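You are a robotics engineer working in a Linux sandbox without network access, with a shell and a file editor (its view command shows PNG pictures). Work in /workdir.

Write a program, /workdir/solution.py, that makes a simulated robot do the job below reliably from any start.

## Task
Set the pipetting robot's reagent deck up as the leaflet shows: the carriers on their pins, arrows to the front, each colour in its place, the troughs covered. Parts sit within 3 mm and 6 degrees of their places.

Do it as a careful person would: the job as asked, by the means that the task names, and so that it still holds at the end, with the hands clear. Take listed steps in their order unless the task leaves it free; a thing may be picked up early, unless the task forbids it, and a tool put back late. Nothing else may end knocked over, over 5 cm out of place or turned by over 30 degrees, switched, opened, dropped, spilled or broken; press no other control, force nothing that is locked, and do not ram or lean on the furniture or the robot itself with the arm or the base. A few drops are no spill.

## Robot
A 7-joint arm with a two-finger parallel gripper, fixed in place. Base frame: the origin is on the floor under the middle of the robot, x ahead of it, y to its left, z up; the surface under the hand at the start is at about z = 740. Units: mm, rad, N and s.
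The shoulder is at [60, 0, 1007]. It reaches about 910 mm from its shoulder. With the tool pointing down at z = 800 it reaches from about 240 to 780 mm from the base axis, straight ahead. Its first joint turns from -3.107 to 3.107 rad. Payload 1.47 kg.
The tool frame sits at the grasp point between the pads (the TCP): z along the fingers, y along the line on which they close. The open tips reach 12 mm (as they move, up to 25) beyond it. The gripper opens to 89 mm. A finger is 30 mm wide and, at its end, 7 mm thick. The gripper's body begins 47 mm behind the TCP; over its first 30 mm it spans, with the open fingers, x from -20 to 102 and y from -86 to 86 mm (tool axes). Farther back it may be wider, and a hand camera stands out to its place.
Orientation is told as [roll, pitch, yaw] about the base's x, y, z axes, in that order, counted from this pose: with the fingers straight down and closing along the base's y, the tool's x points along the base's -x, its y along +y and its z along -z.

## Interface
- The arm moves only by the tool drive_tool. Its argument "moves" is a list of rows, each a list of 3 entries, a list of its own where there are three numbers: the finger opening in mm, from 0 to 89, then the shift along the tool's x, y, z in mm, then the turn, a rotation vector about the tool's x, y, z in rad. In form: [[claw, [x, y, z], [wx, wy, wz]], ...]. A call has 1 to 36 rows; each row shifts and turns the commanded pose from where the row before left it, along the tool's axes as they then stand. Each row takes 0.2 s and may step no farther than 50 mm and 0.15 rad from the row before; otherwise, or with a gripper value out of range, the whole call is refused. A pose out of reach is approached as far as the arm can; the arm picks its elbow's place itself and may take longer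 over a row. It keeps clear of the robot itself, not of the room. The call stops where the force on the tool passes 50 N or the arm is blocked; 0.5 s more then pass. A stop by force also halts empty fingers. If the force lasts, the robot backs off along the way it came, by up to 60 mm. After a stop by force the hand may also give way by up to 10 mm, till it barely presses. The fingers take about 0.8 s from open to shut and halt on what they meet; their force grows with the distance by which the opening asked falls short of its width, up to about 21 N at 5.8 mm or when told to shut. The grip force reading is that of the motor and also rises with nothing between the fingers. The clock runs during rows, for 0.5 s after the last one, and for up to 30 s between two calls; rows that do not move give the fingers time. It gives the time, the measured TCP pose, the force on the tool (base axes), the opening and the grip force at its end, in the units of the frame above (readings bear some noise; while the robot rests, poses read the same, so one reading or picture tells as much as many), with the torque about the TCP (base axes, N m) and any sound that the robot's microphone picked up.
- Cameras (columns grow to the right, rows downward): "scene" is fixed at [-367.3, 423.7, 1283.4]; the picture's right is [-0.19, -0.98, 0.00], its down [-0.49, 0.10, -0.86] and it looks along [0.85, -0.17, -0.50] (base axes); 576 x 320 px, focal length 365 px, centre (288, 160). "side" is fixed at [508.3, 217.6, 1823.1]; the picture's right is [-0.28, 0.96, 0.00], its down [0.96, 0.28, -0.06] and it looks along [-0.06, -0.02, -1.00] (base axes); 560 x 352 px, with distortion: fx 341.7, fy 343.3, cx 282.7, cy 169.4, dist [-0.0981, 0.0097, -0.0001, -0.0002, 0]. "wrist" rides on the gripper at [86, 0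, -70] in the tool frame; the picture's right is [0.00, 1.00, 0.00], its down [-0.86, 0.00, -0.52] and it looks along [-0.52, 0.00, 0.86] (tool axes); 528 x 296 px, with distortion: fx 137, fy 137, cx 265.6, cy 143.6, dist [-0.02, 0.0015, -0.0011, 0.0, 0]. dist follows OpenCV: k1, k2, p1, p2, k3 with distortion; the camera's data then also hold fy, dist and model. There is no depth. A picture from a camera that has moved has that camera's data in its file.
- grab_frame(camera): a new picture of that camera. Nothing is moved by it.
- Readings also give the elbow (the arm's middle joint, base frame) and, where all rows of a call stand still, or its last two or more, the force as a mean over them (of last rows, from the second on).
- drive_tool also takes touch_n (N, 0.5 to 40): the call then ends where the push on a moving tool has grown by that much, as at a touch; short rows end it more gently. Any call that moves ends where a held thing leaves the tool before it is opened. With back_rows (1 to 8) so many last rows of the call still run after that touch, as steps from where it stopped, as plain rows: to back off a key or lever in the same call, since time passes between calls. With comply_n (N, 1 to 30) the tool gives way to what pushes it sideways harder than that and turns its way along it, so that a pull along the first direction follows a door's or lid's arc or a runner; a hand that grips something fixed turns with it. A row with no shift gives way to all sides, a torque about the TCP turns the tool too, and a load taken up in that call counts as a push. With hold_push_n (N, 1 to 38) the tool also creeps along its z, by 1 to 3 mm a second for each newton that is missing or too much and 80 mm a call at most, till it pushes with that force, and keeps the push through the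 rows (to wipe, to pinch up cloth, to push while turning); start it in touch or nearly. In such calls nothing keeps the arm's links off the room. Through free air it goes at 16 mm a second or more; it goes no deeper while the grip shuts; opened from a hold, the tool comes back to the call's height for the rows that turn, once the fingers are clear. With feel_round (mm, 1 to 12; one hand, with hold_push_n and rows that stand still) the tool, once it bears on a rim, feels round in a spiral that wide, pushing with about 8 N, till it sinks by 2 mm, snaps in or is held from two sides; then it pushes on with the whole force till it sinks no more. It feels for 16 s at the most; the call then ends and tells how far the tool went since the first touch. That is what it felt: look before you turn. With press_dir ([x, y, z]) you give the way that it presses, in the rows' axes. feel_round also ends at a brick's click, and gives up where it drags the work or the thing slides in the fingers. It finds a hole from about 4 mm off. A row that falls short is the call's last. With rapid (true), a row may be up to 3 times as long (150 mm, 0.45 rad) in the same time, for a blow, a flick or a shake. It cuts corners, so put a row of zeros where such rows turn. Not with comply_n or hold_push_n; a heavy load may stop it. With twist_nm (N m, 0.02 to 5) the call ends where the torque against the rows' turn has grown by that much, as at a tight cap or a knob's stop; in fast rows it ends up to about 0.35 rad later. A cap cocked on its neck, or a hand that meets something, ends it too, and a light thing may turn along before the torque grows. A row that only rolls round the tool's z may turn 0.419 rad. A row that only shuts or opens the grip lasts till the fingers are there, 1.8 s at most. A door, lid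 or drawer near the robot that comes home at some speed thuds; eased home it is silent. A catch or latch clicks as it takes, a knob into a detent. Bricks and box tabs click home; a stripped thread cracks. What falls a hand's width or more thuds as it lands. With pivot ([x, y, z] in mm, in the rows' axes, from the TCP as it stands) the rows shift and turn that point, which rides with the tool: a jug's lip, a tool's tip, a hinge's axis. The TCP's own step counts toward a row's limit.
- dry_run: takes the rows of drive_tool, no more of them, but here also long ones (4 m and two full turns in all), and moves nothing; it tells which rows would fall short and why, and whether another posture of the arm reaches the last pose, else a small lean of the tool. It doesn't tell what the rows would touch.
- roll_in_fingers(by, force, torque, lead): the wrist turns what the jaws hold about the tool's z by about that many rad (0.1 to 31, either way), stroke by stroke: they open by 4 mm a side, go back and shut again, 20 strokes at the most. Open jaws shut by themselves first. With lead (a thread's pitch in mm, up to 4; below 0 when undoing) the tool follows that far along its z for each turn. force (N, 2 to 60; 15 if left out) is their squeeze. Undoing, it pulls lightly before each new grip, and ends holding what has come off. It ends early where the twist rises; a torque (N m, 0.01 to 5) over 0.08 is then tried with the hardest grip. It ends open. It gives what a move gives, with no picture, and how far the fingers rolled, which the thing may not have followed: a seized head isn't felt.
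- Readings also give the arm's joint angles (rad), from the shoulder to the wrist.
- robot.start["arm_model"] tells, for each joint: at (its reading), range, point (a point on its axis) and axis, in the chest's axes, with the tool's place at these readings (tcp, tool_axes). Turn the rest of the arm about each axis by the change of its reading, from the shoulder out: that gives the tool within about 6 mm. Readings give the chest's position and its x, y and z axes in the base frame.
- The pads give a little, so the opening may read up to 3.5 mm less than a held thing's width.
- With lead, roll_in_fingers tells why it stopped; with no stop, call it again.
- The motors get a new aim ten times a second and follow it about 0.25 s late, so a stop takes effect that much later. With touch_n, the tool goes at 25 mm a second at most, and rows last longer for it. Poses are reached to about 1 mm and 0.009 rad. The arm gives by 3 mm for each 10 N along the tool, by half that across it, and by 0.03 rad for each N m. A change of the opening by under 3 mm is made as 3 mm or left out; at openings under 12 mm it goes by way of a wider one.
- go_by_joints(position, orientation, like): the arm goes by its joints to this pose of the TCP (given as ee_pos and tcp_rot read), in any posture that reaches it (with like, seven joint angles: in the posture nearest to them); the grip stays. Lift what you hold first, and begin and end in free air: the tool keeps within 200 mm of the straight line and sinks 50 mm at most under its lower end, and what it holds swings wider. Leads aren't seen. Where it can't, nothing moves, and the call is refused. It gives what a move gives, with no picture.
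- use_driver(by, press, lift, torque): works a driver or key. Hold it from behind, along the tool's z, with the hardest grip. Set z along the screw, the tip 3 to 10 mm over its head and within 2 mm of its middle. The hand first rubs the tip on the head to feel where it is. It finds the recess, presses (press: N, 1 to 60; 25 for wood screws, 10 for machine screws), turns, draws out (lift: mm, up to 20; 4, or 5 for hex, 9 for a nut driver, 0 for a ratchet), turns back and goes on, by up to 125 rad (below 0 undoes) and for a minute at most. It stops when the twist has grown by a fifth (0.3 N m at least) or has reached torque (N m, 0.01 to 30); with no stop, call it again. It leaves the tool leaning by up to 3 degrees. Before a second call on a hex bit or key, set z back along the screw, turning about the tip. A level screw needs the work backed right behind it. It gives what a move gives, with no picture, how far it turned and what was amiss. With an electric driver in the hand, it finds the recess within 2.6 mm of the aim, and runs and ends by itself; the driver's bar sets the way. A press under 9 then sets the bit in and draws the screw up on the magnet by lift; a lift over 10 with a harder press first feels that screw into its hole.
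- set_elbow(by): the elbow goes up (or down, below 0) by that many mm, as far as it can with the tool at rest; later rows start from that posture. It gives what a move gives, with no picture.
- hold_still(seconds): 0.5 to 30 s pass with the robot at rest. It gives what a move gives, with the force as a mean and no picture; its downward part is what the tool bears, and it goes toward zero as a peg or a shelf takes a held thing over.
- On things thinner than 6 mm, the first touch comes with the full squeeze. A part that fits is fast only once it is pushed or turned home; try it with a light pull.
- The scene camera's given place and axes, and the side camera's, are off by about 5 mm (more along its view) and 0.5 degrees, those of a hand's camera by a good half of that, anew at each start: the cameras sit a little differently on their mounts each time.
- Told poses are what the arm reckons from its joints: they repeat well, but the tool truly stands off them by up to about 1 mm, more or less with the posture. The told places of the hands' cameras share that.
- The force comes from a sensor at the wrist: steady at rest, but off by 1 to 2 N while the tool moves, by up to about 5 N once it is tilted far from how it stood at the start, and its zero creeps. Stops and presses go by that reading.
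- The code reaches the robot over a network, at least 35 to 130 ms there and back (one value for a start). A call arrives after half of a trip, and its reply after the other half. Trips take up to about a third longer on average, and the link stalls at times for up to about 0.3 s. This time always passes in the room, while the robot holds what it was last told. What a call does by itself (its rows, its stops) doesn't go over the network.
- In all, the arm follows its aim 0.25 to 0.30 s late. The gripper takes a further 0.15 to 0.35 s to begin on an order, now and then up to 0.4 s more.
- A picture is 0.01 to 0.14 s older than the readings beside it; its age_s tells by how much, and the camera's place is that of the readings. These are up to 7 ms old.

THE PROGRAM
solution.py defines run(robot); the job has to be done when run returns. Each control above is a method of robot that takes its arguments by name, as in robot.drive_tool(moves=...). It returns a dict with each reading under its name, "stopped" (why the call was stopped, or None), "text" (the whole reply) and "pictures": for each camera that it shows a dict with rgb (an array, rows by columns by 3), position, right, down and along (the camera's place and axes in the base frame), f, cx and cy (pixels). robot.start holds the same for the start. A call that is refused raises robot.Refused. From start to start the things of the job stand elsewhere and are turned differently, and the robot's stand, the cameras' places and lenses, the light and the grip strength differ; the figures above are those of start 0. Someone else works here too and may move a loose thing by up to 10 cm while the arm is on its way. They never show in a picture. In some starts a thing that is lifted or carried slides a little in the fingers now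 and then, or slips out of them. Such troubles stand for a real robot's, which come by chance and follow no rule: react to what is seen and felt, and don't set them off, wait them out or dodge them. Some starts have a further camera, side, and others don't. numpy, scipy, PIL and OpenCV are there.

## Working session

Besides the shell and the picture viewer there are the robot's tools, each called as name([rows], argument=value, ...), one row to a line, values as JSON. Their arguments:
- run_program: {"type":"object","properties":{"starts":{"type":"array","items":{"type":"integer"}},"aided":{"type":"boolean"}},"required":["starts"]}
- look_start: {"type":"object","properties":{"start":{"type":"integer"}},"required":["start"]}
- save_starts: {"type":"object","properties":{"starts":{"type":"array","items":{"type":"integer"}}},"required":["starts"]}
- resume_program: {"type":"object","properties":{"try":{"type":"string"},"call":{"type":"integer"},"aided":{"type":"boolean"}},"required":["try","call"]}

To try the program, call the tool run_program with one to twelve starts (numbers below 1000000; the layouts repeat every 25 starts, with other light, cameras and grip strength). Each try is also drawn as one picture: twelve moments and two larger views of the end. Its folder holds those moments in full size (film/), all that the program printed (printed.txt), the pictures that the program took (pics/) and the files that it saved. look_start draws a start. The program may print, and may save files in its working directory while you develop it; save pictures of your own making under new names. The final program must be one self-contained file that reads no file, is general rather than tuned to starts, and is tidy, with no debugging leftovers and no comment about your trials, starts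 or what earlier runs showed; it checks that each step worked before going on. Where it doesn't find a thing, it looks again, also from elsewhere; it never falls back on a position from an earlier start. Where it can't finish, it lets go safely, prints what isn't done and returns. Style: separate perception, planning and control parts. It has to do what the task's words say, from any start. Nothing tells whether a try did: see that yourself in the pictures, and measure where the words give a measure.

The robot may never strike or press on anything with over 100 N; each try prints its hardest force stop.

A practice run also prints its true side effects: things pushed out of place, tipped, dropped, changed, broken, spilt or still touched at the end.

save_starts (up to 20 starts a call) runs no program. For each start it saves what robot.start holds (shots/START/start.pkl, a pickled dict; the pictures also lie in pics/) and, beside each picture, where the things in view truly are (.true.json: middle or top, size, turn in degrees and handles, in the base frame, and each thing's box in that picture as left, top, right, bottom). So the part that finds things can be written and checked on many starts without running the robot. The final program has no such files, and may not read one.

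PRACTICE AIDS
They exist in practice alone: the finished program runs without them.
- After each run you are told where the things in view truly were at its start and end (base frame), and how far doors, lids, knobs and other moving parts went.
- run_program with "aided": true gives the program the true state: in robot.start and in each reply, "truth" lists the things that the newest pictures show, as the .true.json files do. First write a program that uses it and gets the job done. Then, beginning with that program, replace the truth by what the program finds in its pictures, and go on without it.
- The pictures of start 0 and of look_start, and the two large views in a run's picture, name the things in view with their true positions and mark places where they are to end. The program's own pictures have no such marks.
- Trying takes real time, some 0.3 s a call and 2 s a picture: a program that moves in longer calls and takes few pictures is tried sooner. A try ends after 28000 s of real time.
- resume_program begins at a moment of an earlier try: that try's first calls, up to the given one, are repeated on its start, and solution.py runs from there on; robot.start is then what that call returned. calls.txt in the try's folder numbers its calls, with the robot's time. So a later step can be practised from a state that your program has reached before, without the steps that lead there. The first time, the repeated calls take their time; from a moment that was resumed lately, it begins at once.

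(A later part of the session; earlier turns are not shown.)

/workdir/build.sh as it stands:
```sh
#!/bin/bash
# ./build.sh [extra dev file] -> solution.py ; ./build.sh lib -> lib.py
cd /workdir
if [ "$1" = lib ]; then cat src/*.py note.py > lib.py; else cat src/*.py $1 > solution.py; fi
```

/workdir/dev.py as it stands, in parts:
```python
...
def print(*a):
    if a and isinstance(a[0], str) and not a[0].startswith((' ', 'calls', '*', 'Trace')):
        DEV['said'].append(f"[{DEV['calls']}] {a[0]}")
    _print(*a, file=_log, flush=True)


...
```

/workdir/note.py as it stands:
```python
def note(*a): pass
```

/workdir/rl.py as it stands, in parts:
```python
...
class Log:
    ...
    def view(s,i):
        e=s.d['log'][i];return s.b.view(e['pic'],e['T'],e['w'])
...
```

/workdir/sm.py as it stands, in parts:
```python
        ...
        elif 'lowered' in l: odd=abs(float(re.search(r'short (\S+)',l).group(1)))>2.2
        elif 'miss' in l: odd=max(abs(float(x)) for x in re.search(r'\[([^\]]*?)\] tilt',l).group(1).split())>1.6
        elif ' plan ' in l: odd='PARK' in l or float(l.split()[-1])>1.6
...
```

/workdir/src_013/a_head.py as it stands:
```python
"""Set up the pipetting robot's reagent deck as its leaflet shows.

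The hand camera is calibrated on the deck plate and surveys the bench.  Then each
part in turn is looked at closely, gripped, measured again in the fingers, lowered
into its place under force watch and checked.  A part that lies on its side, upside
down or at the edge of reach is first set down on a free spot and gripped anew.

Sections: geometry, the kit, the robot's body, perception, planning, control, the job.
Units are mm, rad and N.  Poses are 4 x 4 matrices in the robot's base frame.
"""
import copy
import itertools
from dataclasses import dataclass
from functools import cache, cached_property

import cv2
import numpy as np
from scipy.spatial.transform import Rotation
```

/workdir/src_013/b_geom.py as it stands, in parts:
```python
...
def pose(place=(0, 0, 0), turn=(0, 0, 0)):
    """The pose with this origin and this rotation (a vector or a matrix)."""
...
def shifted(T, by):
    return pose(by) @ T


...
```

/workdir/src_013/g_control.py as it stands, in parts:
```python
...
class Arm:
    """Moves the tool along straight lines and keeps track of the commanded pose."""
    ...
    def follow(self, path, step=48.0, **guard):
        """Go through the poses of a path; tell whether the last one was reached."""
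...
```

View /workdir/runs/016_start219/film.png

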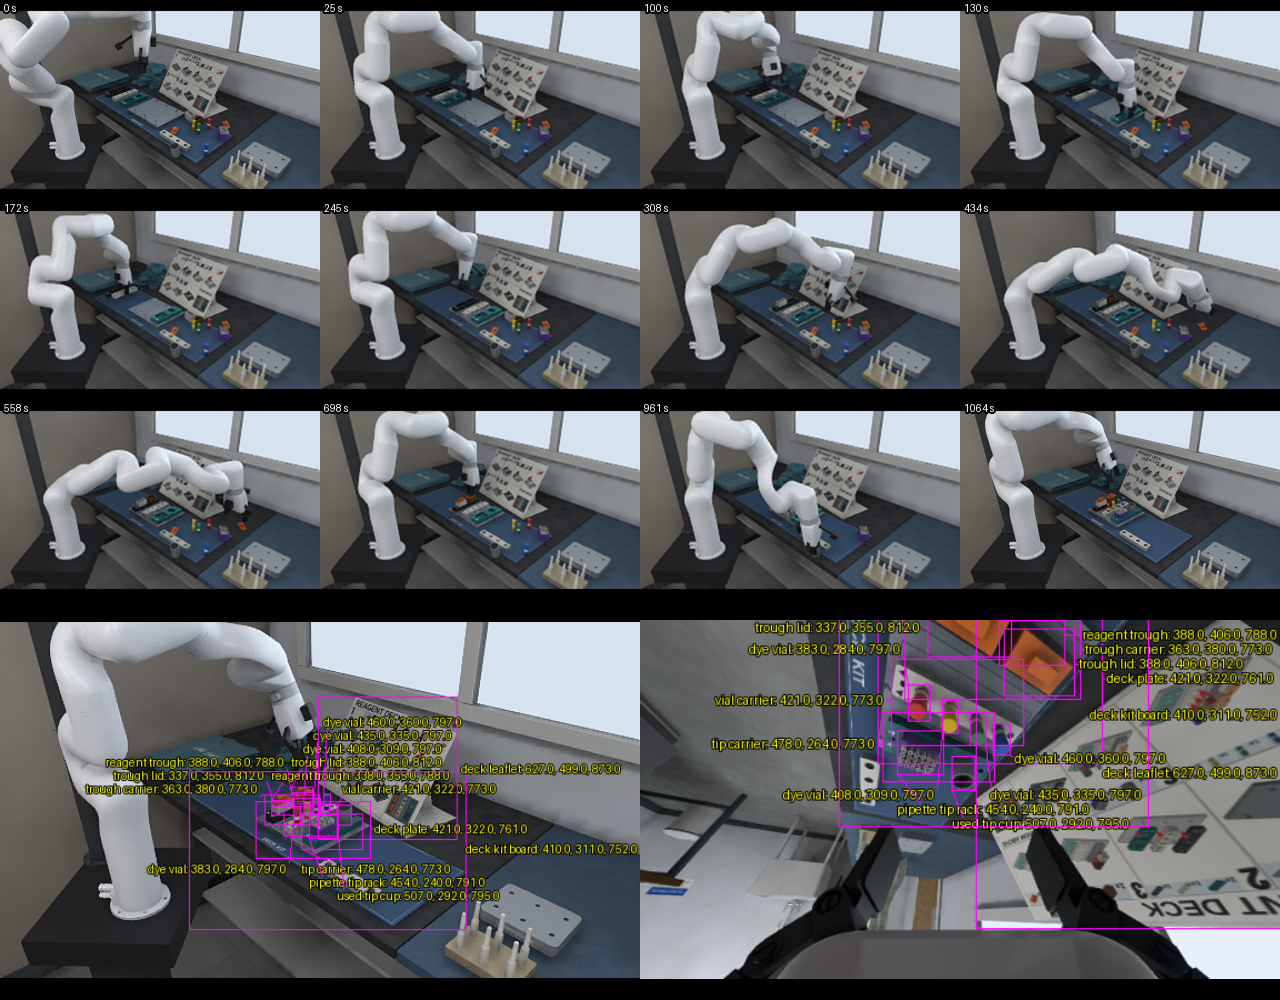

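```bash
cd /workdir && sed -i "s/elif 'miss' in l:/elif ' miss ' in l:/" sm.py && python3 sm.py 016_start219 016_start22 | cut -c1-200; grep -n "lid of the white" runs/016_start219/dev.txt | cut -c1-220
```

```text
===== runs/016_start219/dev.txt
  [3] standing 0.77 0.6 298.0
  [6] standing 0.81 0.65 316.0
  [16] standing 0.91 0.63 66.0
  [156] plan lid of the white trough seat w26 lean 0.26->0.26 tw 0 grip [ 0.  0. 41.] cost 1.73
  [160] confirm lid of the white trough v[53] @[332. 180.  11.] ERR [-56.   14.5  -0.2] yaw -1 tilt 0/0 c0.01 e0.01 n85
lid of the white trough: things have moved
  [170] plan lid of the white trough seat w26 lean 0.52->0.52 tw 0.25 grip [ 7.  0. 40.] cost 3.87
lid of the white trough: the grip missed
  [185] plan lid of the white trough seat w26 lean 0.52->0.52 tw 0.25 grip [ 7.  0. 40.] cost 5.30
lid of the white trough: the grip missed
  [201] plan lid of the white trough seat w26 lean 0.52->0.52 tw 0.5 grip [ 7.  0. 40.] cost 6.27
lid of the white trough: the grip missed
  [236] plan lid of the white trough seat w26 lean 0.52->0.52 tw 0.25 grip [ 7.  0. 40.] cost 6.93
lid of the white trough: the grip missed
  [252] plan lid of the white trough seat w26 lean 0.52->0.52 tw 0 grip [-7. -0. 40.] cost 7.21
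  [278] find used tip cup v[88, 89] @[ 313. -150.   36.] ERR [15.8 16.3  6.6] yaw -0 tilt 35/13 c0.77 e0.27 n50
  [278] NEIGHBOUR used tip cup 0.0
  [324] find used tip cup v[102, 103] @[ 199. -163.   36.] ERR [-73.5  88.1   5.9] yaw -0 tilt 0/13 c0.67 e0.14 n77
  [324] NEIGHBOUR used tip cup 0.0
  [335] lowered short 11.9 f [-0.5, 0.5, 0.1] stopped in row 13: the force on the tool changed by as much
  [336] felt short -1.2 f [-11.7, 7.9, 7.0] None
  [338] SHORT by [-5.65  6.5   3.5 ] [0.01 0.01 0.01] j [ 0.67  0.12  0.04  2.19 -0.01  0.84 -0.09]
  [348] find used tip cup v[109, 110] @[ 314. -170.   29.] ERR [ 2.7  2.  -0.5] yaw -0 tilt 20/13 c0.88 e0.28 n44
  [352] find used tip cup v[111] @[ 312. -179.   27.] ERR [-5.4 -3.7 -2.7] yaw 0 tilt 166/13 c0.75 e0.19 n49
  [352] NEIGHBOUR used tip cup 0.0
  [405] lowered short 13.7 f [-0.7, -0.3, 0.9] stopped in row 13: the force on the tool changed by as much
  [406] STOPPED drive_tool: stopped in row 4: it sank and bears again, or is held from two sides;  | f [-0.8, 0.3, 1.0] w 37.7 j [0.689, 0.405, -0.119, 1.963, 0.066, 0.777, 0.017]
  [406] felt short -0.3 f [-0.8, 0.3, 1.0] stopped in row 4: it sank and bears again, or is held from t
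  [418] find tip rack v[130, 131] @[385.  76.  32.] ERR [-0.  -0.4  0.8] yaw -1 tilt 4/0 c0.83 e0.42 n55
  [428] in hand tip rack v[134] @[ 82. -34.  93.] ERR [ 0.3  1.7 -0.5] yaw 0 tilt 0/4 slid [-0.4 -0.6  1.1] 0.001 [4.2 4.2 3.9 4.  4.4 3.1 3.7] c0.86 e0.28 n120
  [429] lowered short 14.6 f [-0.5, -0.4, 0.7] stopped in row 13: the force on the tool changed by as much
  [430] STOPPED drive_tool: stopped in row 4: it sank and bears again, or is held from two sides;  | f [-1.5, -0.3, 1.4] w 58.4 j [1.042, 0.201, -0.401, 2.332, -0.316, 0.583, 1.693]
  [430] felt short 0.3 f [-1.5, -0.3, 1.4] stopped in row 4: it sank and bears again, or is held from t
The deck is set up.
===== runs/016_start220/dev.txt
  [3] standing 0.57 0.33 239.0
  [6] standing 0.69 0.41 302.0
  [16] standing 0.86 0.57 64.0
  [82] find used tip cup v[28] @[177. -40.  35.] ERR [ 0.6 -1.3  0.6] yaw 0 tilt 180/0 home 0.01 free 1.13 c0.58 e0.24 n44
  [322] find tip rack v[102] @[351. 108.  32.] ERR [-1.8 -0.9  1. ] yaw -0 tilt 7/0 c0.61 e0.34 n56
The deck is set up.
===== runs/016_start222/dev.txt
  [3] standing 0.65 0.46 245.0
  [6] standing 0.79 0.59 290.0
  [16] standing 0.89 0.64 66.0
  [90] confirm trough carrier v[32] @[-363.   -2.   17.] ERR [16.7 24.7 -1.2] yaw 0 tilt 0/0 c0.32 e-0.07 n154
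trough carrier: things have moved
  [111] lowered short 10.3 f [-1.9, -0.2, 0.5] stopped in row 14: the force on the tool changed by as much
  [112] felt short -0.2 f [3.6, -12.1, 7.9] None
  [114] SHORT by [ 3.7  -4.87  4.99] [ 0.   -0.01 -0.01] j [ 0.26 -0.17 -0.21  2.62 -0.06  0.69  0.08]
  [120] miss trough carrier [-0.7 -1.9 -0.1] tilt 0.000 yaw 0.008
  [137] lowered short 14.4 f [-0.1, 0.0, 0.0] stopped in row 13: the force on the tool changed by as much
  [138] STOPPED drive_tool: stopped in row 4: it sank and bears again, or is held from two sides;  | f [-0.1, 0.0, -0.6] w 28.1 j [-0.014, 0.01, 0.049, 2.464, 0.009, 0.935, 0.024]
  [138] felt short -0.7 f [-0.1, 0.0, -0.6] stopped in row 4: it sank and bears again, or is held from t
  [161] lowered short 13.0 f [-0.8, 0.0, -0.7] stopped in row 14: the force on the tool changed by as much
  [162] STOPPED drive_tool: stopped in row 4: it sank and bears again, or is held from two sides;  | f [0.0, -1.0, -0.6] w 28.1 j [-0.124, 0.023, 0.168, 2.512, -0.049, 0.595, 0.08]
  [162] felt short -0.4 f [0.0, -1.0, -0.6] stopped in row 4: it sank and bears again, or is held from t
  [170] miss brown trough [-1.3 -2.5 -0.5] tilt 0.000 yaw 0.010
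  [184] in hand lid of the white trough v[60] @[-81. -37. 112.] ERR [-1.7 -0.1 -2.4] yaw 0 tilt 0/1 slid [0.1 0.  3.7] -0.000 [3.7 3.7 4.  3.3 3.1 3.1 3.3] c0.84 e0.47 n26
  [185] lowered short 4.9 f [-0.4, 0.0, 0.6] stopped in row 15: the force on the tool changed by as much
  [186] felt short 2.8 f [2.6, 4.3, 4.8] None
  [188] SHORT by [3.25 1.53 3.77] [ 0.01 -0.02  0.  ] j [-0.39 -0.46  0.39  2.64  0.22  0.92 -0.18]
  [195] miss lid of the white trough [-0.4  4.8  5.9] tilt 0.120 yaw 0.001
  [201] find lid of the white trough v[64] @[-82. -35.  71.] ERR [-2.8  0.4 -5.8] yaw -1 tilt 0/8 home 1.92 free 1.96 c0.83 e0.27 n54
  [205] in hand lid of the white trough v[65] @[-82. -35. 118.] ERR [0.5 0.5 1.5] yaw -0 tilt 0/4 slid [-0.4  0.1 -1.1] -0.000 [2.4 2.4 1.9 2.  2.5 2.4 2.3] c0.78 e0.33 n24
  [206] lowered short 8.2 f [0.0, -0.1, 0.2] stopped in row 16: the force on the tool changed by as much
  [207] STOPPED drive_tool: stopped in row 4: it sank and bears again, or is held from two sides;  | f [0.4, 0.1, -0.3] w 12.0 j [0.089, -0.03, -0.058, 2.431, 0.005, 1.031, 0.03]
  [207] felt short 3.0 f [0.4, 0.1, -0.3] stopped in row 4: it sank and bears again, or is held from t
  [230] in hand lid of the brown trough v[72] @[-82.  35. 116.] ERR [-0.6  0.3 -2.2] yaw -0 tilt 0/1 slid [ 0.1 -0.1  1. ] -0.000 [3.9 3.9 3.9 3.9 4.1 3.8 3.7] c0.83 e0.46 n26
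  [231] lowered short 6.0 f [-0.5, -0.4, 0.3] stopped in row 17: the force on the tool changed by as much
  [232] felt short 1.1 f [-2.0, 2.8, 6.5] None
  [240] miss lid of the brown trough [ 0.9 -1.9 -0. ] tilt 0.000 yaw 0.004
  [347] lowered short 14.0 f [-1.5, -0.1, -1.3] stopped in row 14: the force on the tool changed by as much
  [348] STOPPED drive_tool: stopped in row 4: it sank and bears again, or is held from two sides;  | f [-1.0, -0.2, -1.3] w 38.0 j [-0.433, 0.12, 0.077, 2.375, -0.014, 0.646, -0.086]
  [348] felt short -0.3 f [-1.0, -0.2, -1.3] stopped in row 4: it sank and bears again, or is held from t
  [370] in hand tip rack v[114] @[ 81. -34.  94.] ERR [-0.6  2.2  1. ] yaw -0 tilt 2/3 slid [-0.3 -0.2  0.7] -0.030 [1.2 2.  2.1 2.7 2.  2.4 1.2] c0.90 e0.17 n66
  [371] lowered short 15.1 f [-1.2, 0.0, -1.0] stopped in row 11: the force on the tool changed by as much
  [372] STOPPED drive_tool: stopped in row 4: it sank and bears again, or is held from two sides;  | f [-1.1, -0.7, -1.0] w 58.0 j [-0.248, 0.044, -0.316, 2.468, 0.328, 0.81, 0.752]
  [372] felt short 1.7 f [-1.1, -0.7, -1.0] stopped in row 4: it sank and bears again, or is held from t
  [386] miss lid of the brown trough [ 0.7 -1.9 -0. ] tilt 0.000 yaw 0.002
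The deck is set up.
===== runs/016_start224/dev.txt
  [3] standing 0.79 0.56 288.0
  [6] standing 0.81 0.59 304.0
  [16] standing 0.93 0.57 68.0
  [35] find blue vial v14 @[331.  54.  38.] ERR [0.5 1.8 1.3] yaw -0 tilt 0/0 c0.71 e0.31 n61
  [137] find tip rack v[46] @[421.  69.  31.] ERR [ 3.3 -0.   1.1] yaw 3 tilt 11/15 c0.82 e0.29 n65
  [198] miss lid of the brown trough [ 0.4  1.8 -0. ] tilt 0.000 yaw 0.002
  [225] find used tip cup v[72] @[ 358. -117.   37.] ERR [1.3 2.7 2.2] yaw -0 tilt 0/0 c0.73 e0.26 n56
  [277] find used tip cup v[88] @[ 425. -101.   23.] ERR [ 60.6 -32.5 -11.9] yaw -0 tilt 79/0 c0.71 e0.27 n75
  [277] NEIGHBOUR used tip cup 0.0
The deck is set up.
5:  [35] find lid of the white trough v14 @[332. 180.  11.] ERR [ 0.4  0.  -0.1] yaw -0 tilt 0/0 c0.93 e0.55 n110
51:  [156] find lid of the white trough v[51, 52] @[332. 180.  11.] ERR [ 0.4  0.3 -0.2] yaw 0 tilt 0/0 c0.96 e0.62 n95
52:  [156] plan lid of the white trough seat w26 lean 0.26->0.26 tw 0 grip [ 0.  0. 41.] cost 1.73
53:  [160] confirm lid of the white trough v[53] @[332. 180.  11.] ERR [-56.   14.5  -0.2] yaw -1 tilt 0/0 c0.01 e0.01 n85
54:lid of the white trough: things have moved
55:  [166] find lid of the white trough v[54, 55] @[400. 222.  11.] ERR [-0.7  0.5  0.4] yaw 0 tilt 0/0 c0.92 e0.52 n95
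56:  [170] find lid of the white trough v[56, 57] @[401. 222.  11.] ERR [-0.5  0.3  0.5] yaw -0 tilt 0/0 c0.94 e0.57 n108
59:  [170] plan lid of the white trough seat w26 lean 0.52->0.52 tw 0.25 grip [ 7.  0. 40.] cost 3.87
60:lid of the white trough: the grip missed
61:  [185] find lid of the white trough v[60, 61] @[399. 223.  11.] ERR [-0.   0.4  0.2] yaw -1 tilt 0/0 c0.95 e0.55 n109
63:  [185] plan lid of the white trough seat w26 lean 0.52->0.52 tw 0.25 grip [ 7.  0. 40.] cost 5.30
64:lid of the white trough: the grip missed
65:  [201] find lid of the white trough v[64, 65] @[398. 223.  11.] ERR [-0.5  0.1 -0.3] yaw 0 tilt 0/0 c0.92 e0.58 n96
68:  [201] plan lid of the white trough seat w26 lean 0.52->0.52 tw 0.5 grip [ 7.  0. 40.] cost 6.27
69:lid of the white trough: the grip missed
70:  [232] find lid of the white trough v9 @[394. 224.  11.] ERR [-0.5  0.3 -0. ] yaw -0 tilt 0/0 c0.88 e0.51 n109
78:  [236] find lid of the white trough v[77, 78] @[395. 224.  11.] ERR [-0.1  0.2 -0.2] yaw -0 tilt 0/0 c0.91 e0.58 n94
79:  [236] plan lid of the white trough seat w26 lean 0.52->0.52 tw 0.25 grip [ 7.  0. 40.] cost 6.93
80:lid of the white trough: the grip missed
81:  [252] find lid of the white trough v[81, 82] @[393. 225.  11.] ERR [ 0.1 -0.   0.3] yaw 0 tilt 0/0 c0.95 e0.57 n108
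82:  [252] plan lid of the white trough seat w26 lean 0.52->0.52 tw 0 grip [-7. -0. 40.] cost 7.21
83:  [260] find lid of the white trough v[84] @[393. 226.  11.] ERR [ 0.7  0.7 -0.1] yaw 3 tilt 0/0 c0.49 e0.35 n82
84:  [264] in hand lid of the white trough v[85] @[-82. -35. 116.] ERR [ 0.1  0.3 -0.8] yaw 0 tilt 0/0 slid [ 0.1  0.1 -0.1] 0.000 [2.9 2.9 3.  2.9 1.5 3.  3.1] c0.44 e0.54 n55
86:  [274] find lid of the white trough v[86, 87] @[-83. -35.  72.] ERR [ 0.4  0.7 -0.4] yaw -0 tilt 0/0 home 4.74 free 4.67 c0.93 e0.50 n88
87:  [274] miss lid of the white trough [-0.6 -0.1  0. ] tilt 0.000 yaw -0.000
166:  [444] find lid of the white trough v[137, 138, 139] @[-83. -35.  72.] ERR [ 0.1  0.6 -0.4] yaw 0 tilt 0/0 home 4.91 free 4.91 c0.92 e0.53 n84
167:  [444] miss lid of the white trough [-0.7 -0.4  0. ] tilt 0.000 yaw 0.002
```

```bash
cd /workdir && ls runs/016_start222 | head; sed -n 108,116p runs/016_start222/calls.txt | cut -c1-400; echo; sed -n 172,182p runs/016_start219/calls.txt | cut -c1-300; grep -h "lowered\|felt" runs/01[2-6]*/dev.txt | awk '{print $2}' | sort | uniq -c; grep -h -B1 -A0 "felt" runs/01[2-6]*/dev.txt | grep -v STOPPED | grep -v '^--' | cut -c1-110 | head -120
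```

```text
calls.txt
dev.txt
film
film.png
log.pkl
pics
printed.txt
solution.py
108 265.0 s drive_tool
109 267.9 s drive_tool
110 268.0 s grab_frame
111 271.6 s drive_tool
112 289.7 s drive_tool
113 292.2 s drive_tool
114 293.9 s drive_tool
115 295.4 s drive_tool
116 297.2 s drive_tool

172 403.6 s drive_tool
173 411.3 s drive_tool
174 411.4 s grab_frame
175 415.2 s drive_tool
176 415.2 s grab_frame
177 417.1 s drive_tool
178 418.7 s drive_tool
179 420.3 s drive_tool
180 421.9 s drive_tool
181 423.9 s drive_tool
182 425.9 s drive_tool
     86 felt
    379 lowered
  [322] lowered short 13.5 f [-0.4, -0.9, 1.7] stopped in row 13: the force on the tool changed by as much 
  [323] felt short 10.8 f [6.8, 3.1, 10.2] None
  [327] lowered short 13.1 f [0.0, -1.1, 1.3] stopped in row 15: the force on the tool changed by as much 
  [328] felt short 12.5 f [0.8, -3.2, 9.0] None
  [374] lowered short 14.3 f [0.3, 0.0, 0.5] stopped in row 14: the force on the tool changed by as much 
  [375] felt short 14.2 f [-2.1, -0.7, 7.5] None
  [379] lowered short 15.0 f [-0.3, -0.2, 0.4] stopped in row 14: the force on the tool changed by as much 
  [380] felt short 15.1 f [0.8, -2.4, 8.4] None
  [403] lowered short 13.5 f [0.0, 0.0, 0.6] stopped in row 15: the force on the tool changed by as much 
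  [404] felt short 13.2 f [-1.7, 0.4, 6.1] None
  [408] lowered short 12.8 f [-0.3, 0.0, 0.9] stopped in row 14: the force on the tool changed by as much 
  [409] felt short 12.8 f [0.7, -2.7, 7.8] None
  [432] lowered short 14.0 f [-0.1, -0.5, 1.1] stopped in row 14: the force on the tool changed by as much 
  [433] felt short 14.0 f [-3.2, 1.5, 7.3] None
  [437] lowered short 13.4 f [0.0, 0.0, 0.5] stopped in row 14: the force on the tool changed by as much 
  [438] felt short 13.3 f [1.3, -2.5, 8.2] None
  [459] lowered short 13.3 f [0.2, -0.5, 0.7] stopped in row 14: the force on the tool changed by as much 
  [460] felt short 13.3 f [-1.5, 1.3, 6.8] None
  [464] lowered short 13.0 f [0.4, 0.0, 0.6] stopped in row 14: the force on the tool changed by as much 
  [465] felt short 12.7 f [2.6, -0.5, 8.7] None
  [488] lowered short 13.5 f [-0.1, 0.0, 0.8] stopped in row 14: the force on the tool changed by as much 
  [489] felt short 13.6 f [0.3, -2.7, 8.8] None
  [493] lowered short 12.7 f [0.1, 0.0, 0.6] stopped in row 14: the force on the tool changed by as much 
  [494] felt short 13.0 f [-0.2, -2.8, 9.2] None
  [537] lowered short 13.1 f [0.1, 0.1, 0.7] stopped in row 15: the force on the tool changed by as much 
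  [538] felt short 12.9 f [-2.3, 0.4, 7.5] None
  [542] lowered short 13.1 f [0.5, 0.2, 0.4] stopped in row 14: the force on the tool changed by as much 
  [543] felt short 12.9 f [-2.2, -3.4, 8.7] None
  [566] lowered short 13.5 f [0.2, 0.0, 0.5] stopped in row 14: the force on the tool changed by as much 
  [567] felt short 10.5 f [1.7, 3.1, 5.9] None
  [575] felt short 11.2 f [-0.2, 0.1, 0.7] stopped in row 4: it sank and bears again, or is held from t
  [598] lowered short 13.7 f [0.0, -0.1, 0.6] stopped in row 14: the force on the tool changed by as much 
  [599] felt short 13.8 f [1.3, -2.4, 7.4] None
  [603] lowered short 13.0 f [0.2, 0.0, 0.3] stopped in row 13: the force on the tool changed by as much 
  [604] felt short 13.1 f [0.5, -2.4, 7.7] None
  [673] lowered short 17.1 f [0.5, 0.3, -0.7] stopped in row 13: the force on the tool changed by as much 
  [674] felt short 2.5 f [9.6, -5.1, 8.0] None
  [68] felt short 0.1 f [5.8, -1.7, -2.1] stopped in row 4: the arm was blocked (arm near the robot's 
  [116] felt short -0.3 f [0.7, -1.0, 1.5] stopped in row 4: it sank and bears again, or is held from t
  [365] felt short 2.1 f [0.0, -1.1, 0.1] stopped in row 4: it sank and bears again, or is held from t
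  [80] felt short -5.0 f [-0.9, -0.7, 1.9] stopped in row 4: it sank and bears again, or is held from t
  [142] lowered short 10.5 f [0.4, -0.1, -1.7] stopped in row 14: the force on the tool changed by as much 
  [143] felt short -0.9 f [6.6, 3.3, 2.5] None
  [351] felt short -0.4 f [0.6, 0.5, 0.8] stopped in row 4: it sank and bears again, or is held from t
  [376] lowered short 18.4 f [1.0, -0.1, -0.6] stopped in row 13: the force on the tool changed by as much 
  [377] felt short 5.1 f [2.5, 0.8, 7.1] None
  [381] lowered short 17.5 f [1.1, -0.5, -0.3] stopped in row 11: the force on the tool changed by as much 
  [382] felt short 4.0 f [3.9, 0.7, 7.6] None
  [142] felt short -0.1 f [0.0, -0.4, 0.3] stopped in row 4: it sank and bears again, or is held from t
  [211] felt short 0.6 f [-0.1, -0.8, 0.5] stopped in row 4: it sank and bears again, or is held from t
  [98] felt short -0.2 f [-0.3, -0.4, 1.0] stopped in row 4: it sank and bears again, or is held from t
  [309] lowered short 12.6 f [-0.3, -0.6, -0.5] stopped in row 13: the force on the tool changed by as much 
  [310] felt short -0.9 f [9.1, -6.0, 7.0] None
  [334] lowered short 12.4 f [0.3, 0.4, 0.5] stopped in row 15: the force on the tool changed by as much 
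  [335] felt short 6.6 f [7.3, 9.3, 3.8] None
  [465] lowered short 12.7 f [-0.9, -0.1, -0.8] stopped in row 14: the force on the tool changed by as much 
  [466] felt short -0.2 f [4.5, -3.3, 8.5] None
  [301] lowered short 18.5 f [-0.7, -1.0, 1.4] stopped in row 13: the force on the tool changed by as much 
  [302] felt short 18.0 f [-2.6, -2.1, 8.5] None
  [307] felt short 3.1 f [0.2, -0.8, 0.8] stopped in row 4: it sank and bears again, or is held from t
  [144] lowered short 12.7 f [-0.3, 0.4, -0.7] stopped in row 14: the force on the tool changed by as much 
  [145] felt short -0.5 f [2.7, -0.4, 6.0] None
  [335] felt short -0.2 f [0.8, 0.6, -1.1] stopped in row 4: it sank and bears again, or is held from t
  [86] lowered short 11.6 f [0.2, 0.1, 0.5] stopped in row 13: the force on the tool changed by as much 
  [87] felt short 6.8 f [1.7, 2.0, 5.8] None
  [91] lowered short 11.8 f [0.2, 0.0, 0.5] stopped in row 14: the force on the tool changed by as much 
  [92] felt short 6.7 f [0.5, 1.1, 8.0] None
  [128] lowered short 11.8 f [-0.3, 0.0, 0.0] stopped in row 14: the force on the tool changed by as much 
  [129] felt short 7.0 f [0.7, 0.3, 5.3] None
  [153] lowered short 10.6 f [0.2, -0.4, -1.2] stopped in row 15: the force on the tool changed by as much 
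  [154] felt short 7.1 f [3.1, -0.8, 6.7] None
  [180] lowered short 10.9 f [0.0, -0.5, -1.4] stopped in row 15: the force on the tool changed by as much 
  [181] felt short 7.0 f [1.5, 1.5, 4.8] None
  [226] lowered short 11.1 f [-0.1, -0.3, -0.4] stopped in row 15: the force on the tool changed by as much 
  [227] felt short 6.9 f [0.4, -1.6, 4.8] None
  [253] lowered short 11.4 f [-0.4, -0.2, 1.2] stopped in row 14: the force on the tool changed by as much 
  [254] felt short 6.6 f [3.4, -0.4, 7.0] None
  [280] lowered short 11.1 f [-0.1, -0.3, -1.2] stopped in row 15: the force on the tool changed by as much 
  [281] felt short 7.1 f [3.1, -1.2, 7.7] None
  [307] lowered short 11.1 f [0.0, -0.2, 0.0] stopped in row 15: the force on the tool changed by as much 
  [308] felt short 6.5 f [2.8, 1.0, 6.1] None
  [334] lowered short 10.6 f [0.3, -0.1, 0.2] stopped in row 15: the force on the tool changed by as much 
  [335] felt short 6.9 f [3.2, 2.7, 7.6] None
  [380] lowered short 11.0 f [-0.2, -0.7, 0.2] stopped in row 15: the force on the tool changed by as much 
  [381] felt short 6.7 f [-0.3, 1.6, 3.8] None
  [407] lowered short 11.0 f [0.6, 0.1, -1.3] stopped in row 15: the force on the tool changed by as much 
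  [408] felt short 6.0 f [-2.0, 0.0, 6.3] None
  [434] lowered short 10.9 f [0.5, -0.5, -0.2] stopped in row 14: the force on the tool changed by as much 
  [435] felt short 6.6 f [0.6, -0.7, 9.8] None
  [439] lowered short 9.7 f [0.4, -0.2, -1.4] stopped in row 15: the force on the tool changed by as much 
  [440] felt short 6.4 f [2.2, -0.3, 5.8] None
  [551] lowered short 11.5 f [0.3, -0.5, -1.9] stopped in row 14: the force on the tool changed by as much 
  [552] felt short 7.1 f [-1.5, -0.4, 5.0] None
  [613] lowered short 11.7 f [0.4, -0.3, -2.3] stopped in row 14: the force on the tool changed by as much 
  [614] felt short 7.5 f [-0.5, 0.4, 7.7] None
  [655] lowered short 11.3 f [0.3, -0.4, -2.1] stopped in row 14: the force on the tool changed by as much 
  [656] felt short 7.1 f [-0.9, -0.4, 7.8] None
  [697] lowered short 11.5 f [0.4, 0.2, -0.9] stopped in row 13: the force on the tool changed by as much 
  [698] felt short 6.5 f [0.4, 3.3, 5.8] None
  [120] felt short -0.2 f [-0.5, 0.1, 0.1] stopped in row 4: it sank and bears again, or is held from t
  [310] felt short -0.3 f [-0.2, 0.8, 0.2] stopped in row 4: it sank and bears again, or is held from t
  [72] lowered short 10.6 f [-0.7, -0.7, -0.3] stopped in row 15: the force on the tool changed by as much 
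  [73] felt short -1.7 f [-0.5, -2.9, 10.2] None
  [180] felt short -1.4 f [-0.4, 0.1, 0.5] stopped in row 4: it sank and bears again, or is held from t
  [161] lowered short 12.3 f [0.6, -0.1, -0.3] stopped in row 13: the force on the tool changed by as much 
  [162] felt short -0.5 f [5.4, -2.4, 7.9] None
  [185] lowered short 4.9 f [0.5, -0.3, 0.7] stopped in row 16: the force on the tool changed by as much 
  [186] felt short -0.9 f [-5.4, 6.1, 6.6] None
  [209] lowered short 6.2 f [0.8, -0.2, 1.0] stopped in row 16: the force on the tool changed by as much 
  [210] felt short 1.4 f [-0.2, 5.7, 7.3] None
  [373] felt short 0.0 f [0.9, -0.5, 1.1] stopped in row 4: it sank and bears again, or is held from t
  [121] lowered short 12.7 f [-0.3, 0.2, -0.1] stopped in row 13: the force on the tool changed by as much 
  [122] felt short -0.9 f [-1.9, -2.4, 14.2] None
  [307] lowered short 13.8 f [-0.9, 0.1, 0.6] stopped in row 14: the force on the tool changed by as much 
  [308] felt short -1.7 f [-0.3, 0.6, 11.3] None
  [333] lowered short 13.9 f [-0.9, 0.3, 0.8] stopped in row 13: the force on the tool changed by as much 
  [334] felt short -1.1 f [0.6, 0.8, 9.7] None
  [343] felt short -0.6 f [-0.4, 0.0, 0.4] stopped in row 4: it sank and bears again, or is held from t
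  [121] lowered short 12.8 f [-0.2, -0.6, -0.3] stopped in row 14: the force on the tool changed by as much 
  [122] felt short 0.3 f [13.4, 2.0, 4.9] None
```

```bash
cd /workdir; cat rl.py
```

```text
"""helpers for run logs"""
from ds import *
import lib,sys,time
np.set_printoptions(precision=2,suppress=True,linewidth=170)
class Log:
    def __init__(s,name):
        s.d=pickle.load(open(glob.glob(f'runs/{name}*/log.pkl')[0],'rb'));s.b=b=Bench()
        b._lay_deck(s.d['deck']);b.leaflet,b.mount,b.white=s.d['leaflet'],s.d['mount'],s.d['white'];s.ev=s.d['events']
    def view(s,i):
        e=s.d['log'][i];return s.b.view(e['pic'],e['T'],e['w'])
    def truth(s,i): return s.d['log'][i]['truth']
    def at(s,e):
        for p,T,k in zip(s.b.parts,e['poses'],e['seated']): p.pose,p.is_seated=T,k
        return s.b.parts[e['part']],[s.view(i) for i in e['views']]
    def event(s,kind,v): return [e for e in s.ev if e['kind']==kind and v in e['views']]
def crop(view,items,centre,half=40,s=6):
    im=overlay(view,items,s);u=view.pixels(carry(view.inward,centre))[0];x,y=((u+.5)*s).astype(int)
    im=cv2.copyMakeBorder(im,*[half*s]*4,cv2.BORDER_CONSTANT);return im[y:y+2*half*s,x:x+2*half*s]
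```

```bash
cd /workdir && export OMP_NUM_THREADS=1 OPENBLAS_NUM_THREADS=1 && ./build.sh lib && cat > q20.py <<'E'
from rl import *
L=Log('016_start219')
ims=[]
for i,e in enumerate(L.d['log']):
    if 172<=e['call']<=262:
        t=[t for t in e['truth'] if t['name']=='trough lid' and t['centre'][0]>760]
        print(i,e['call'],e['T'][:3,3],round(e['w'],1),[(x['centre'],x['yaw'],x['tilt']) for x in t], e['T'][:3,1], e['T'][:3,2])
for i in (59,63,67,84):
    v=L.view(i);im=cv2.resize(L.d['log'][i]['pic']['rgb'][110:260,165:365,::-1],None,fx=3.2,fy=3.2,interpolation=cv2.INTER_CUBIC);ims.append(im)
cv2.imwrite('v/a.png',np.vstack([np.hstack(ims[:2]),np.hstack(ims[2:])]))
E
python3 q20.py
```

```text
58 174 [824.7 185.7 832.3] 44.8 [([861.0, 195.0, 751.0], -176.0, 0)] [ 0.31 -0.95  0.  ] [ 0.48  0.15 -0.87]
59 176 [854.1 194.9 779.8] 44.8 [([861.0, 195.0, 751.0], -176.0, 0)] [ 0.31 -0.95  0.  ] [ 0.48  0.15 -0.87]
60 183 [791.9 170.7 840.5] 88.3 [([860.0, 197.0, 751.0], -175.0, 0)] [ 0.35 -0.94 -0.  ] [ 0.28  0.11 -0.96]
61 185 [835.5 162.1 865.4] 88.3 [([860.0, 197.0, 751.0], -175.0, 0)] [-0.79  0.61 -0.  ] [ 0.4   0.51 -0.77]
62 189 [824.3 187.2 832.4] 45.6 [([860.0, 197.0, 751.0], -175.0, 0)] [ 0.32 -0.95 -0.  ] [ 0.48  0.16 -0.86]
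63 191 [853.4 196.9 780.4] 45.6 [([860.0, 197.0, 751.0], -175.0, 0)] [ 0.32 -0.95 -0.  ] [ 0.48  0.16 -0.86]
64 198 [791.8 171.4 839.6] 88.3 [([860.0, 198.0, 751.0], -175.0, 0)] [ 0.35 -0.94  0.  ] [ 0.27  0.1  -0.96]
65 201 [849.4 199.9 843.6] 88.3 [([860.0, 198.0, 751.0], -175.0, 0)] [0.26 0.97 0.  ] [ 0.62 -0.17 -0.77]
66 205 [827.1 180.8 832. ] 58.4 [([860.0, 198.0, 751.0], -175.0, 0)] [ 0.55 -0.83  0.  ] [ 0.42  0.28 -0.87]
67 207 [853.  198.  779.1] 58.4 [([860.0, 198.0, 751.0], -175.0, 0)] [ 0.55 -0.83  0.  ] [ 0.42  0.28 -0.87]
68 215 [248.8 457.  929.7] 88.3 [([858.0, 201.0, 751.0], -175.0, 0)] [ 0.41 -0.91  0.  ] [ 0.09  0.04 -0.99]
69 217 [204.  608.3 930. ] 88.3 [([858.0, 201.0, 751.0], -175.0, 0)] [ 0.97 -0.24  0.  ] [ 0.03  0.1  -1.  ]
70 219 [156.9 515.2 930.9] 88.3 [([858.0, 201.0, 751.0], -175.0, 0)] [0.84 0.54 0.  ] [-0.05  0.08 -0.99]
71 221 [213.4 288.1 929.9] 88.3 [([858.0, 201.0, 751.0], -175.0, 0)] [ 0.29 -0.96 -0.  ] [ 0.09  0.03 -1.  ]
72 223 [375.6 121.4 931.9] 88.3 [([858.0, 201.0, 751.0], -175.0, 0)] [ 0.36 -0.93  0.  ] [ 0.1   0.04 -0.99]
73 225 [580.3 153.7 929.9] 88.3 [([858.0, 201.0, 751.0], -175.0, 0)] [ 0.86 -0.5  -0.  ] [ 0.05  0.08 -1.  ]
74 228 [569.2  14.8 930.7] 88.3 [([858.0, 201.0, 751.0], -175.0, 0)] [-0.67 -0.74  0.  ] [ 0.08 -0.07 -0.99]
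75 230 [690.9  83.8 930. ] 88.3 [([858.0, 201.0, 751.0], -175.0, 0)] [ 0.13 -0.99 -0.  ] [ 0.1   0.02 -0.99]
76 232 [740.9 162.8 913.6] 88.3 [([858.0, 201.0, 751.0], -175.0, 0)] [ 0.85 -0.53  0.  ] [ 0.18  0.29 -0.94]
77 234 [803.6 151.4 840. ] 88.3 [([858.0, 201.0, 751.0], -175.0, 0)] [ 0.69 -0.73 -0.  ] [ 0.21  0.21 -0.95]
78 236 [846.2 204.1 841.6] 88.3 [([858.0, 201.0, 751.0], -175.0, 0)] [0.26 0.97 0.  ] [ 0.62 -0.17 -0.77]
79 240 [822.8 191.3 831.5] 45.6 [([858.0, 201.0, 751.0], -175.0, 0)] [ 0.33 -0.94  0.  ] [ 0.47  0.16 -0.87]
80 242 [851.  200.5 779. ] 45.6 [([858.0, 201.0, 751.0], -175.0, 0)] [ 0.33 -0.94  0.  ] [ 0.47  0.16 -0.87]
81 249 [804.7 151.2 839.9] 88.8 [([857.0, 203.0, 751.0], -175.0, 0)] [ 0.68 -0.73 -0.  ] [ 0.21  0.2  -0.96]
82 252 [833.5 168.  865. ] 88.8 [([857.0, 203.0, 751.0], -175.0, 0)] [-0.8   0.61  0.  ] [ 0.39  0.51 -0.77]
83 258 [821.6 200.2 832.4] 35.6 [([857.0, 203.0, 751.0], -175.0, 0)] [-0.09  1.    0.  ] [ 0.5   0.05 -0.87]
84 260 [850.9 202.7 779.1] 35.6 [([858.0, 203.0, 751.0], -175.0, 0)] [-0.09  1.    0.  ] [ 0.5   0.04 -0.87]
```

View /workdir/v/a.png

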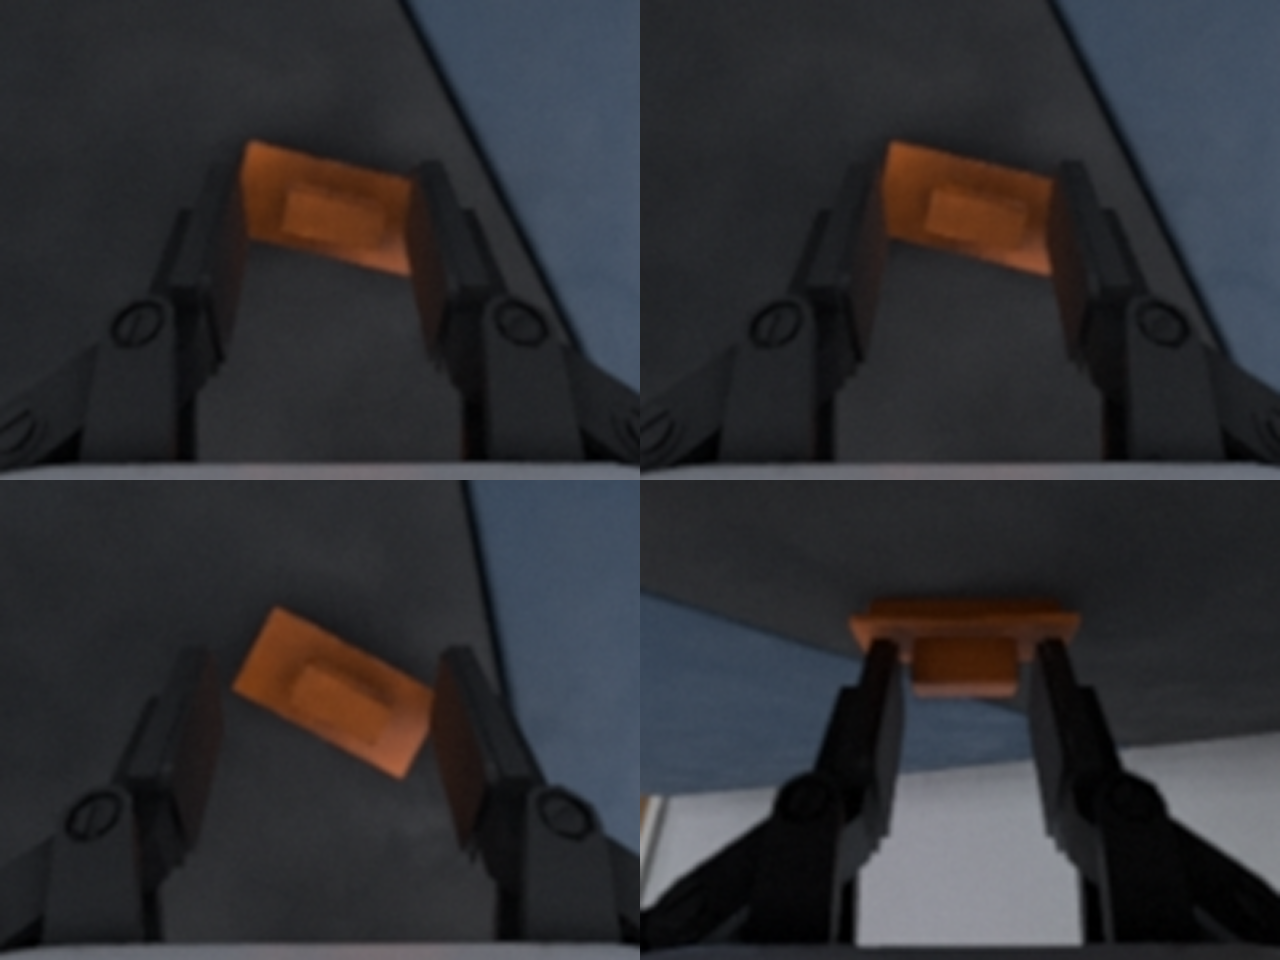

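```bash
cd /workdir && grep -A6 " tw -\?0\.[0-9]" runs/0*/dev.txt | grep -v "confirm" | cut -c1-230 | head -80
```

```text
runs/012_start201/dev.txt:  [38] plan trough carrier PARK w40 lean 1.05->1.05 tw 0.5 grip [ 0. 45. 29.] cost 10.35
runs/012_start201/dev.txt-  [49] in hand trough carrier v[19] @[300. -15.  42.] ERR [ -6.   -2.1 -17.4] yaw 1 tilt 0/1 slid [-18.2  -0.2  10.6] 0.000 [2.5 2.5 2.3 2.7 2.3 2.1] c0.75 e0.24 n34
runs/012_start201/dev.txt-  [50] lowered short -1.0 f [-1.2, -0.7, 0.0] None
runs/012_start201/dev.txt-  [58] find trough carrier v[20, 21] @[299. -12.  17.] ERR [-2.1 -0.1 -0.8] yaw 1 tilt 0/0 c0.77 e0.62 n157
runs/012_start201/dev.txt-  [58] find red vial v[21] @[ 173. -141.   37.] ERR [-3.2 -1.   0.2] yaw -0 tilt 0/0 c0.57 e0.22 n54
--
runs/013_start226/dev.txt:  [98] plan trough carrier PARK w40 lean 1.05->0.52 tw 0.5 grip [ 0. 49. 32.] cost 22.79
runs/013_start226/dev.txt-  [110] in hand trough carrier v[37] @[179. -15. 135.] ERR [0.7 0.  0.6] yaw 0 tilt 90/90 slid [1.5 0.2 4.7] -0.001 [3.  3.  2.7 3.6 3.7 2.4 1.5] c0.81 e0.58 n42
runs/013_start226/dev.txt-  [111] lowered short 0.3 f [-0.5, -0.3, 2.5] None
runs/013_start226/dev.txt-  [120] find trough carrier v[38, 39] @[181. -16.  94.] ERR [-0.3  0.9 -1. ] yaw -180 tilt 90/90 c0.91 e0.41 n90
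runs/013_start226/dev.txt-  [120] plan trough carrier PARK w40 lean 1.05->0.52 tw 0 grip [ 0. 28. 32.] cost 4.70
runs/013_start226/dev.txt-  [125] find trough carrier v[40] @[181. -13.  94.] ERR [ 2.4  0.3 -0.3] yaw -174 tilt 90/90 c0.73 e0.27 n148
--
runs/014_start251/dev.txt:  [86] plan trough carrier PARK w40 lean 0.79->0.79 tw 0.65 grip [ 0. 42. 33.] cost 6.57
runs/014_start251/dev.txt-trough carrier: things have moved
runs/014_start251/dev.txt-  [96] find trough carrier v[32, 33] @[-316.  -59.   17.] ERR [ 0.7 -0.9 -1. ] yaw 0 tilt 0/0 c0.90 e0.60 n150
runs/014_start251/dev.txt-  [101] find trough carrier v[34, 35] @[-316.  -59.   17.] ERR [ 0.6 -0.3 -1.4] yaw 0 tilt 0/0 c0.81 e0.55 n160
runs/014_start251/dev.txt:  [101] plan trough carrier PARK w40 lean 0.79->0.79 tw 0.25 grip [-0.  4. 33.] cost 4.79
runs/014_start251/dev.txt-  [111] in hand trough carrier v[38] @[-195.  -14.   61.] ERR [ 0.1 -0.9  0.2] yaw 0 tilt 0/1 slid [0.1 0.4 1.7] -0.000 [1.5 1.5 4.4 3.4 4.3 1.6 3.9] c0.82 e0.59 n28
runs/014_start251/dev.txt-  [112] lowered short 0.7 f [-1.2, -1.8, 4.0] None
runs/014_start251/dev.txt-  [120] find trough carrier v[39, 40] @[-195.  -14.   17.] ERR [ 0.5 -1.3 -1.2] yaw 0 tilt 0/0 home 0.10 free 6.72 c0.78 e0.63 n160
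runs/014_start251/dev.txt-  [120] plan trough carrier seat w40 lean 0.00->0.00 tw 0 grip [ 0.  6. 29.] cost 0.63
runs/014_start251/dev.txt-  [131] in hand trough carrier v[43] @[-81.   0.  78.] ERR [-0.  -0.9 -0.6] yaw 0 tilt 0/0 slid [ 0.7  0.7 -0.9] -0.003 [3.8 3.8 3.7 3.8 1.4 1.5 4.2] c0.85 e0.50 n42
runs/014_start251/dev.txt-  [132] lowered short 0.3 f [-0.6, 0.0, 0.7] None
--
runs/016_start219/dev.txt:  [170] plan lid of the white trough seat w26 lean 0.52->0.52 tw 0.25 grip [ 7.  0. 40.] cost 3.87
runs/016_start219/dev.txt-lid of the white trough: the grip missed
runs/016_start219/dev.txt-  [185] find lid of the white trough v[60, 61] @[399. 223.  11.] ERR [-0.   0.4  0.2] yaw -1 tilt 0/0 c0.95 e0.55 n109
runs/016_start219/dev.txt:  [185] plan lid of the white trough seat w26 lean 0.52->0.52 tw 0.25 grip [ 7.  0. 40.] cost 5.30
runs/016_start219/dev.txt-lid of the white trough: the grip missed
runs/016_start219/dev.txt-  [201] find lid of the white trough v[64, 65] @[398. 223.  11.] ERR [-0.5  0.1 -0.3] yaw 0 tilt 0/0 c0.92 e0.58 n96
runs/016_start219/dev.txt-  [201] find tip rack v[64] @[384.  76.  31.] ERR [-0.2  0.1 -0.2] yaw -1 tilt 0/0 c0.87 e0.33 n51
runs/016_start219/dev.txt:  [201] plan lid of the white trough seat w26 lean 0.52->0.52 tw 0.5 grip [ 7.  0. 40.] cost 6.27
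runs/016_start219/dev.txt-lid of the white trough: the grip missed
runs/016_start219/dev.txt-  [232] find lid of the white trough v9 @[394. 224.  11.] ERR [-0.5  0.3 -0. ] yaw -0 tilt 0/0 c0.88 e0.51 n109
runs/016_start219/dev.txt-  [232] find lid of the brown trough v9 @[197. -57.  20.] ERR [-0.3  0.5  1.1] yaw -0 tilt 0/0 c0.89 e0.47 n108
runs/016_start219/dev.txt-  [232] find red vial v9 @[295.  82.  37.] ERR [0.2 0.6 0.2] yaw 0 tilt 0/0 c0.55 e0.52 n64
runs/016_start219/dev.txt-  [232] find yellow vial v9 @[252.  19.  37.] ERR [0.2 0.3 0.2] yaw 0 tilt 0/0 c0.64 e0.50 n60
runs/016_start219/dev.txt-  [232] find green vial v9 @[287.  12.  37.] ERR [-0.1  0.8  0.3] yaw -0 tilt 0/0 c0.59 e0.33 n59
--
runs/016_start219/dev.txt:  [236] plan lid of the white trough seat w26 lean 0.52->0.52 tw 0.25 grip [ 7.  0. 40.] cost 6.93
runs/016_start219/dev.txt-lid of the white trough: the grip missed
runs/016_start219/dev.txt-  [252] find lid of the white trough v[81, 82] @[393. 225.  11.] ERR [ 0.1 -0.   0.3] yaw 0 tilt 0/0 c0.95 e0.57 n108
runs/016_start219/dev.txt-  [252] plan lid of the white trough seat w26 lean 0.52->0.52 tw 0 grip [-7. -0. 40.] cost 7.21
runs/016_start219/dev.txt-  [260] find lid of the white trough v[84] @[393. 226.  11.] ERR [ 0.7  0.7 -0.1] yaw 3 tilt 0/0 c0.49 e0.35 n82
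runs/016_start219/dev.txt-  [264] in hand lid of the white trough v[85] @[-82. -35. 116.] ERR [ 0.1  0.3 -0.8] yaw 0 tilt 0/0 slid [ 0.1  0.1 -0.1] 0.000 [2.9 2.9 3.  2.9 1.5 3.  3.1] c0.44 e0.54 n55
runs/016_start219/dev.txt-  [265] lowered short 0.1 f [-0.6, -0.5, 2.7] None
```

```bash
cd /workdir && cp solution.py solution_016.py && cat src/a_head.py src/b_geom.py src/c_kit.py src/d_body.py src/g_control.py > solution.py && cat >> solution.py <<'E'

def run(robot):
    np.set_printoptions(precision=2, suppress=True)
    arm = Arm(robot); arm.claw = 0
    print(robot.start['text'][:500])
    p0 = arm.pose[:3, 3]
    for i in range(3):
        ok = arm.follow([shifted(arm.aim, -15 * Z)], step=3.2, touch_n=7)
        print(ok, arm.pose[:3, 3] - p0, arm.reading['force'], arm.reading['wrist_torque'], str(arm.reading['stopped'])[:200])
E
```

```text
(no output)
```

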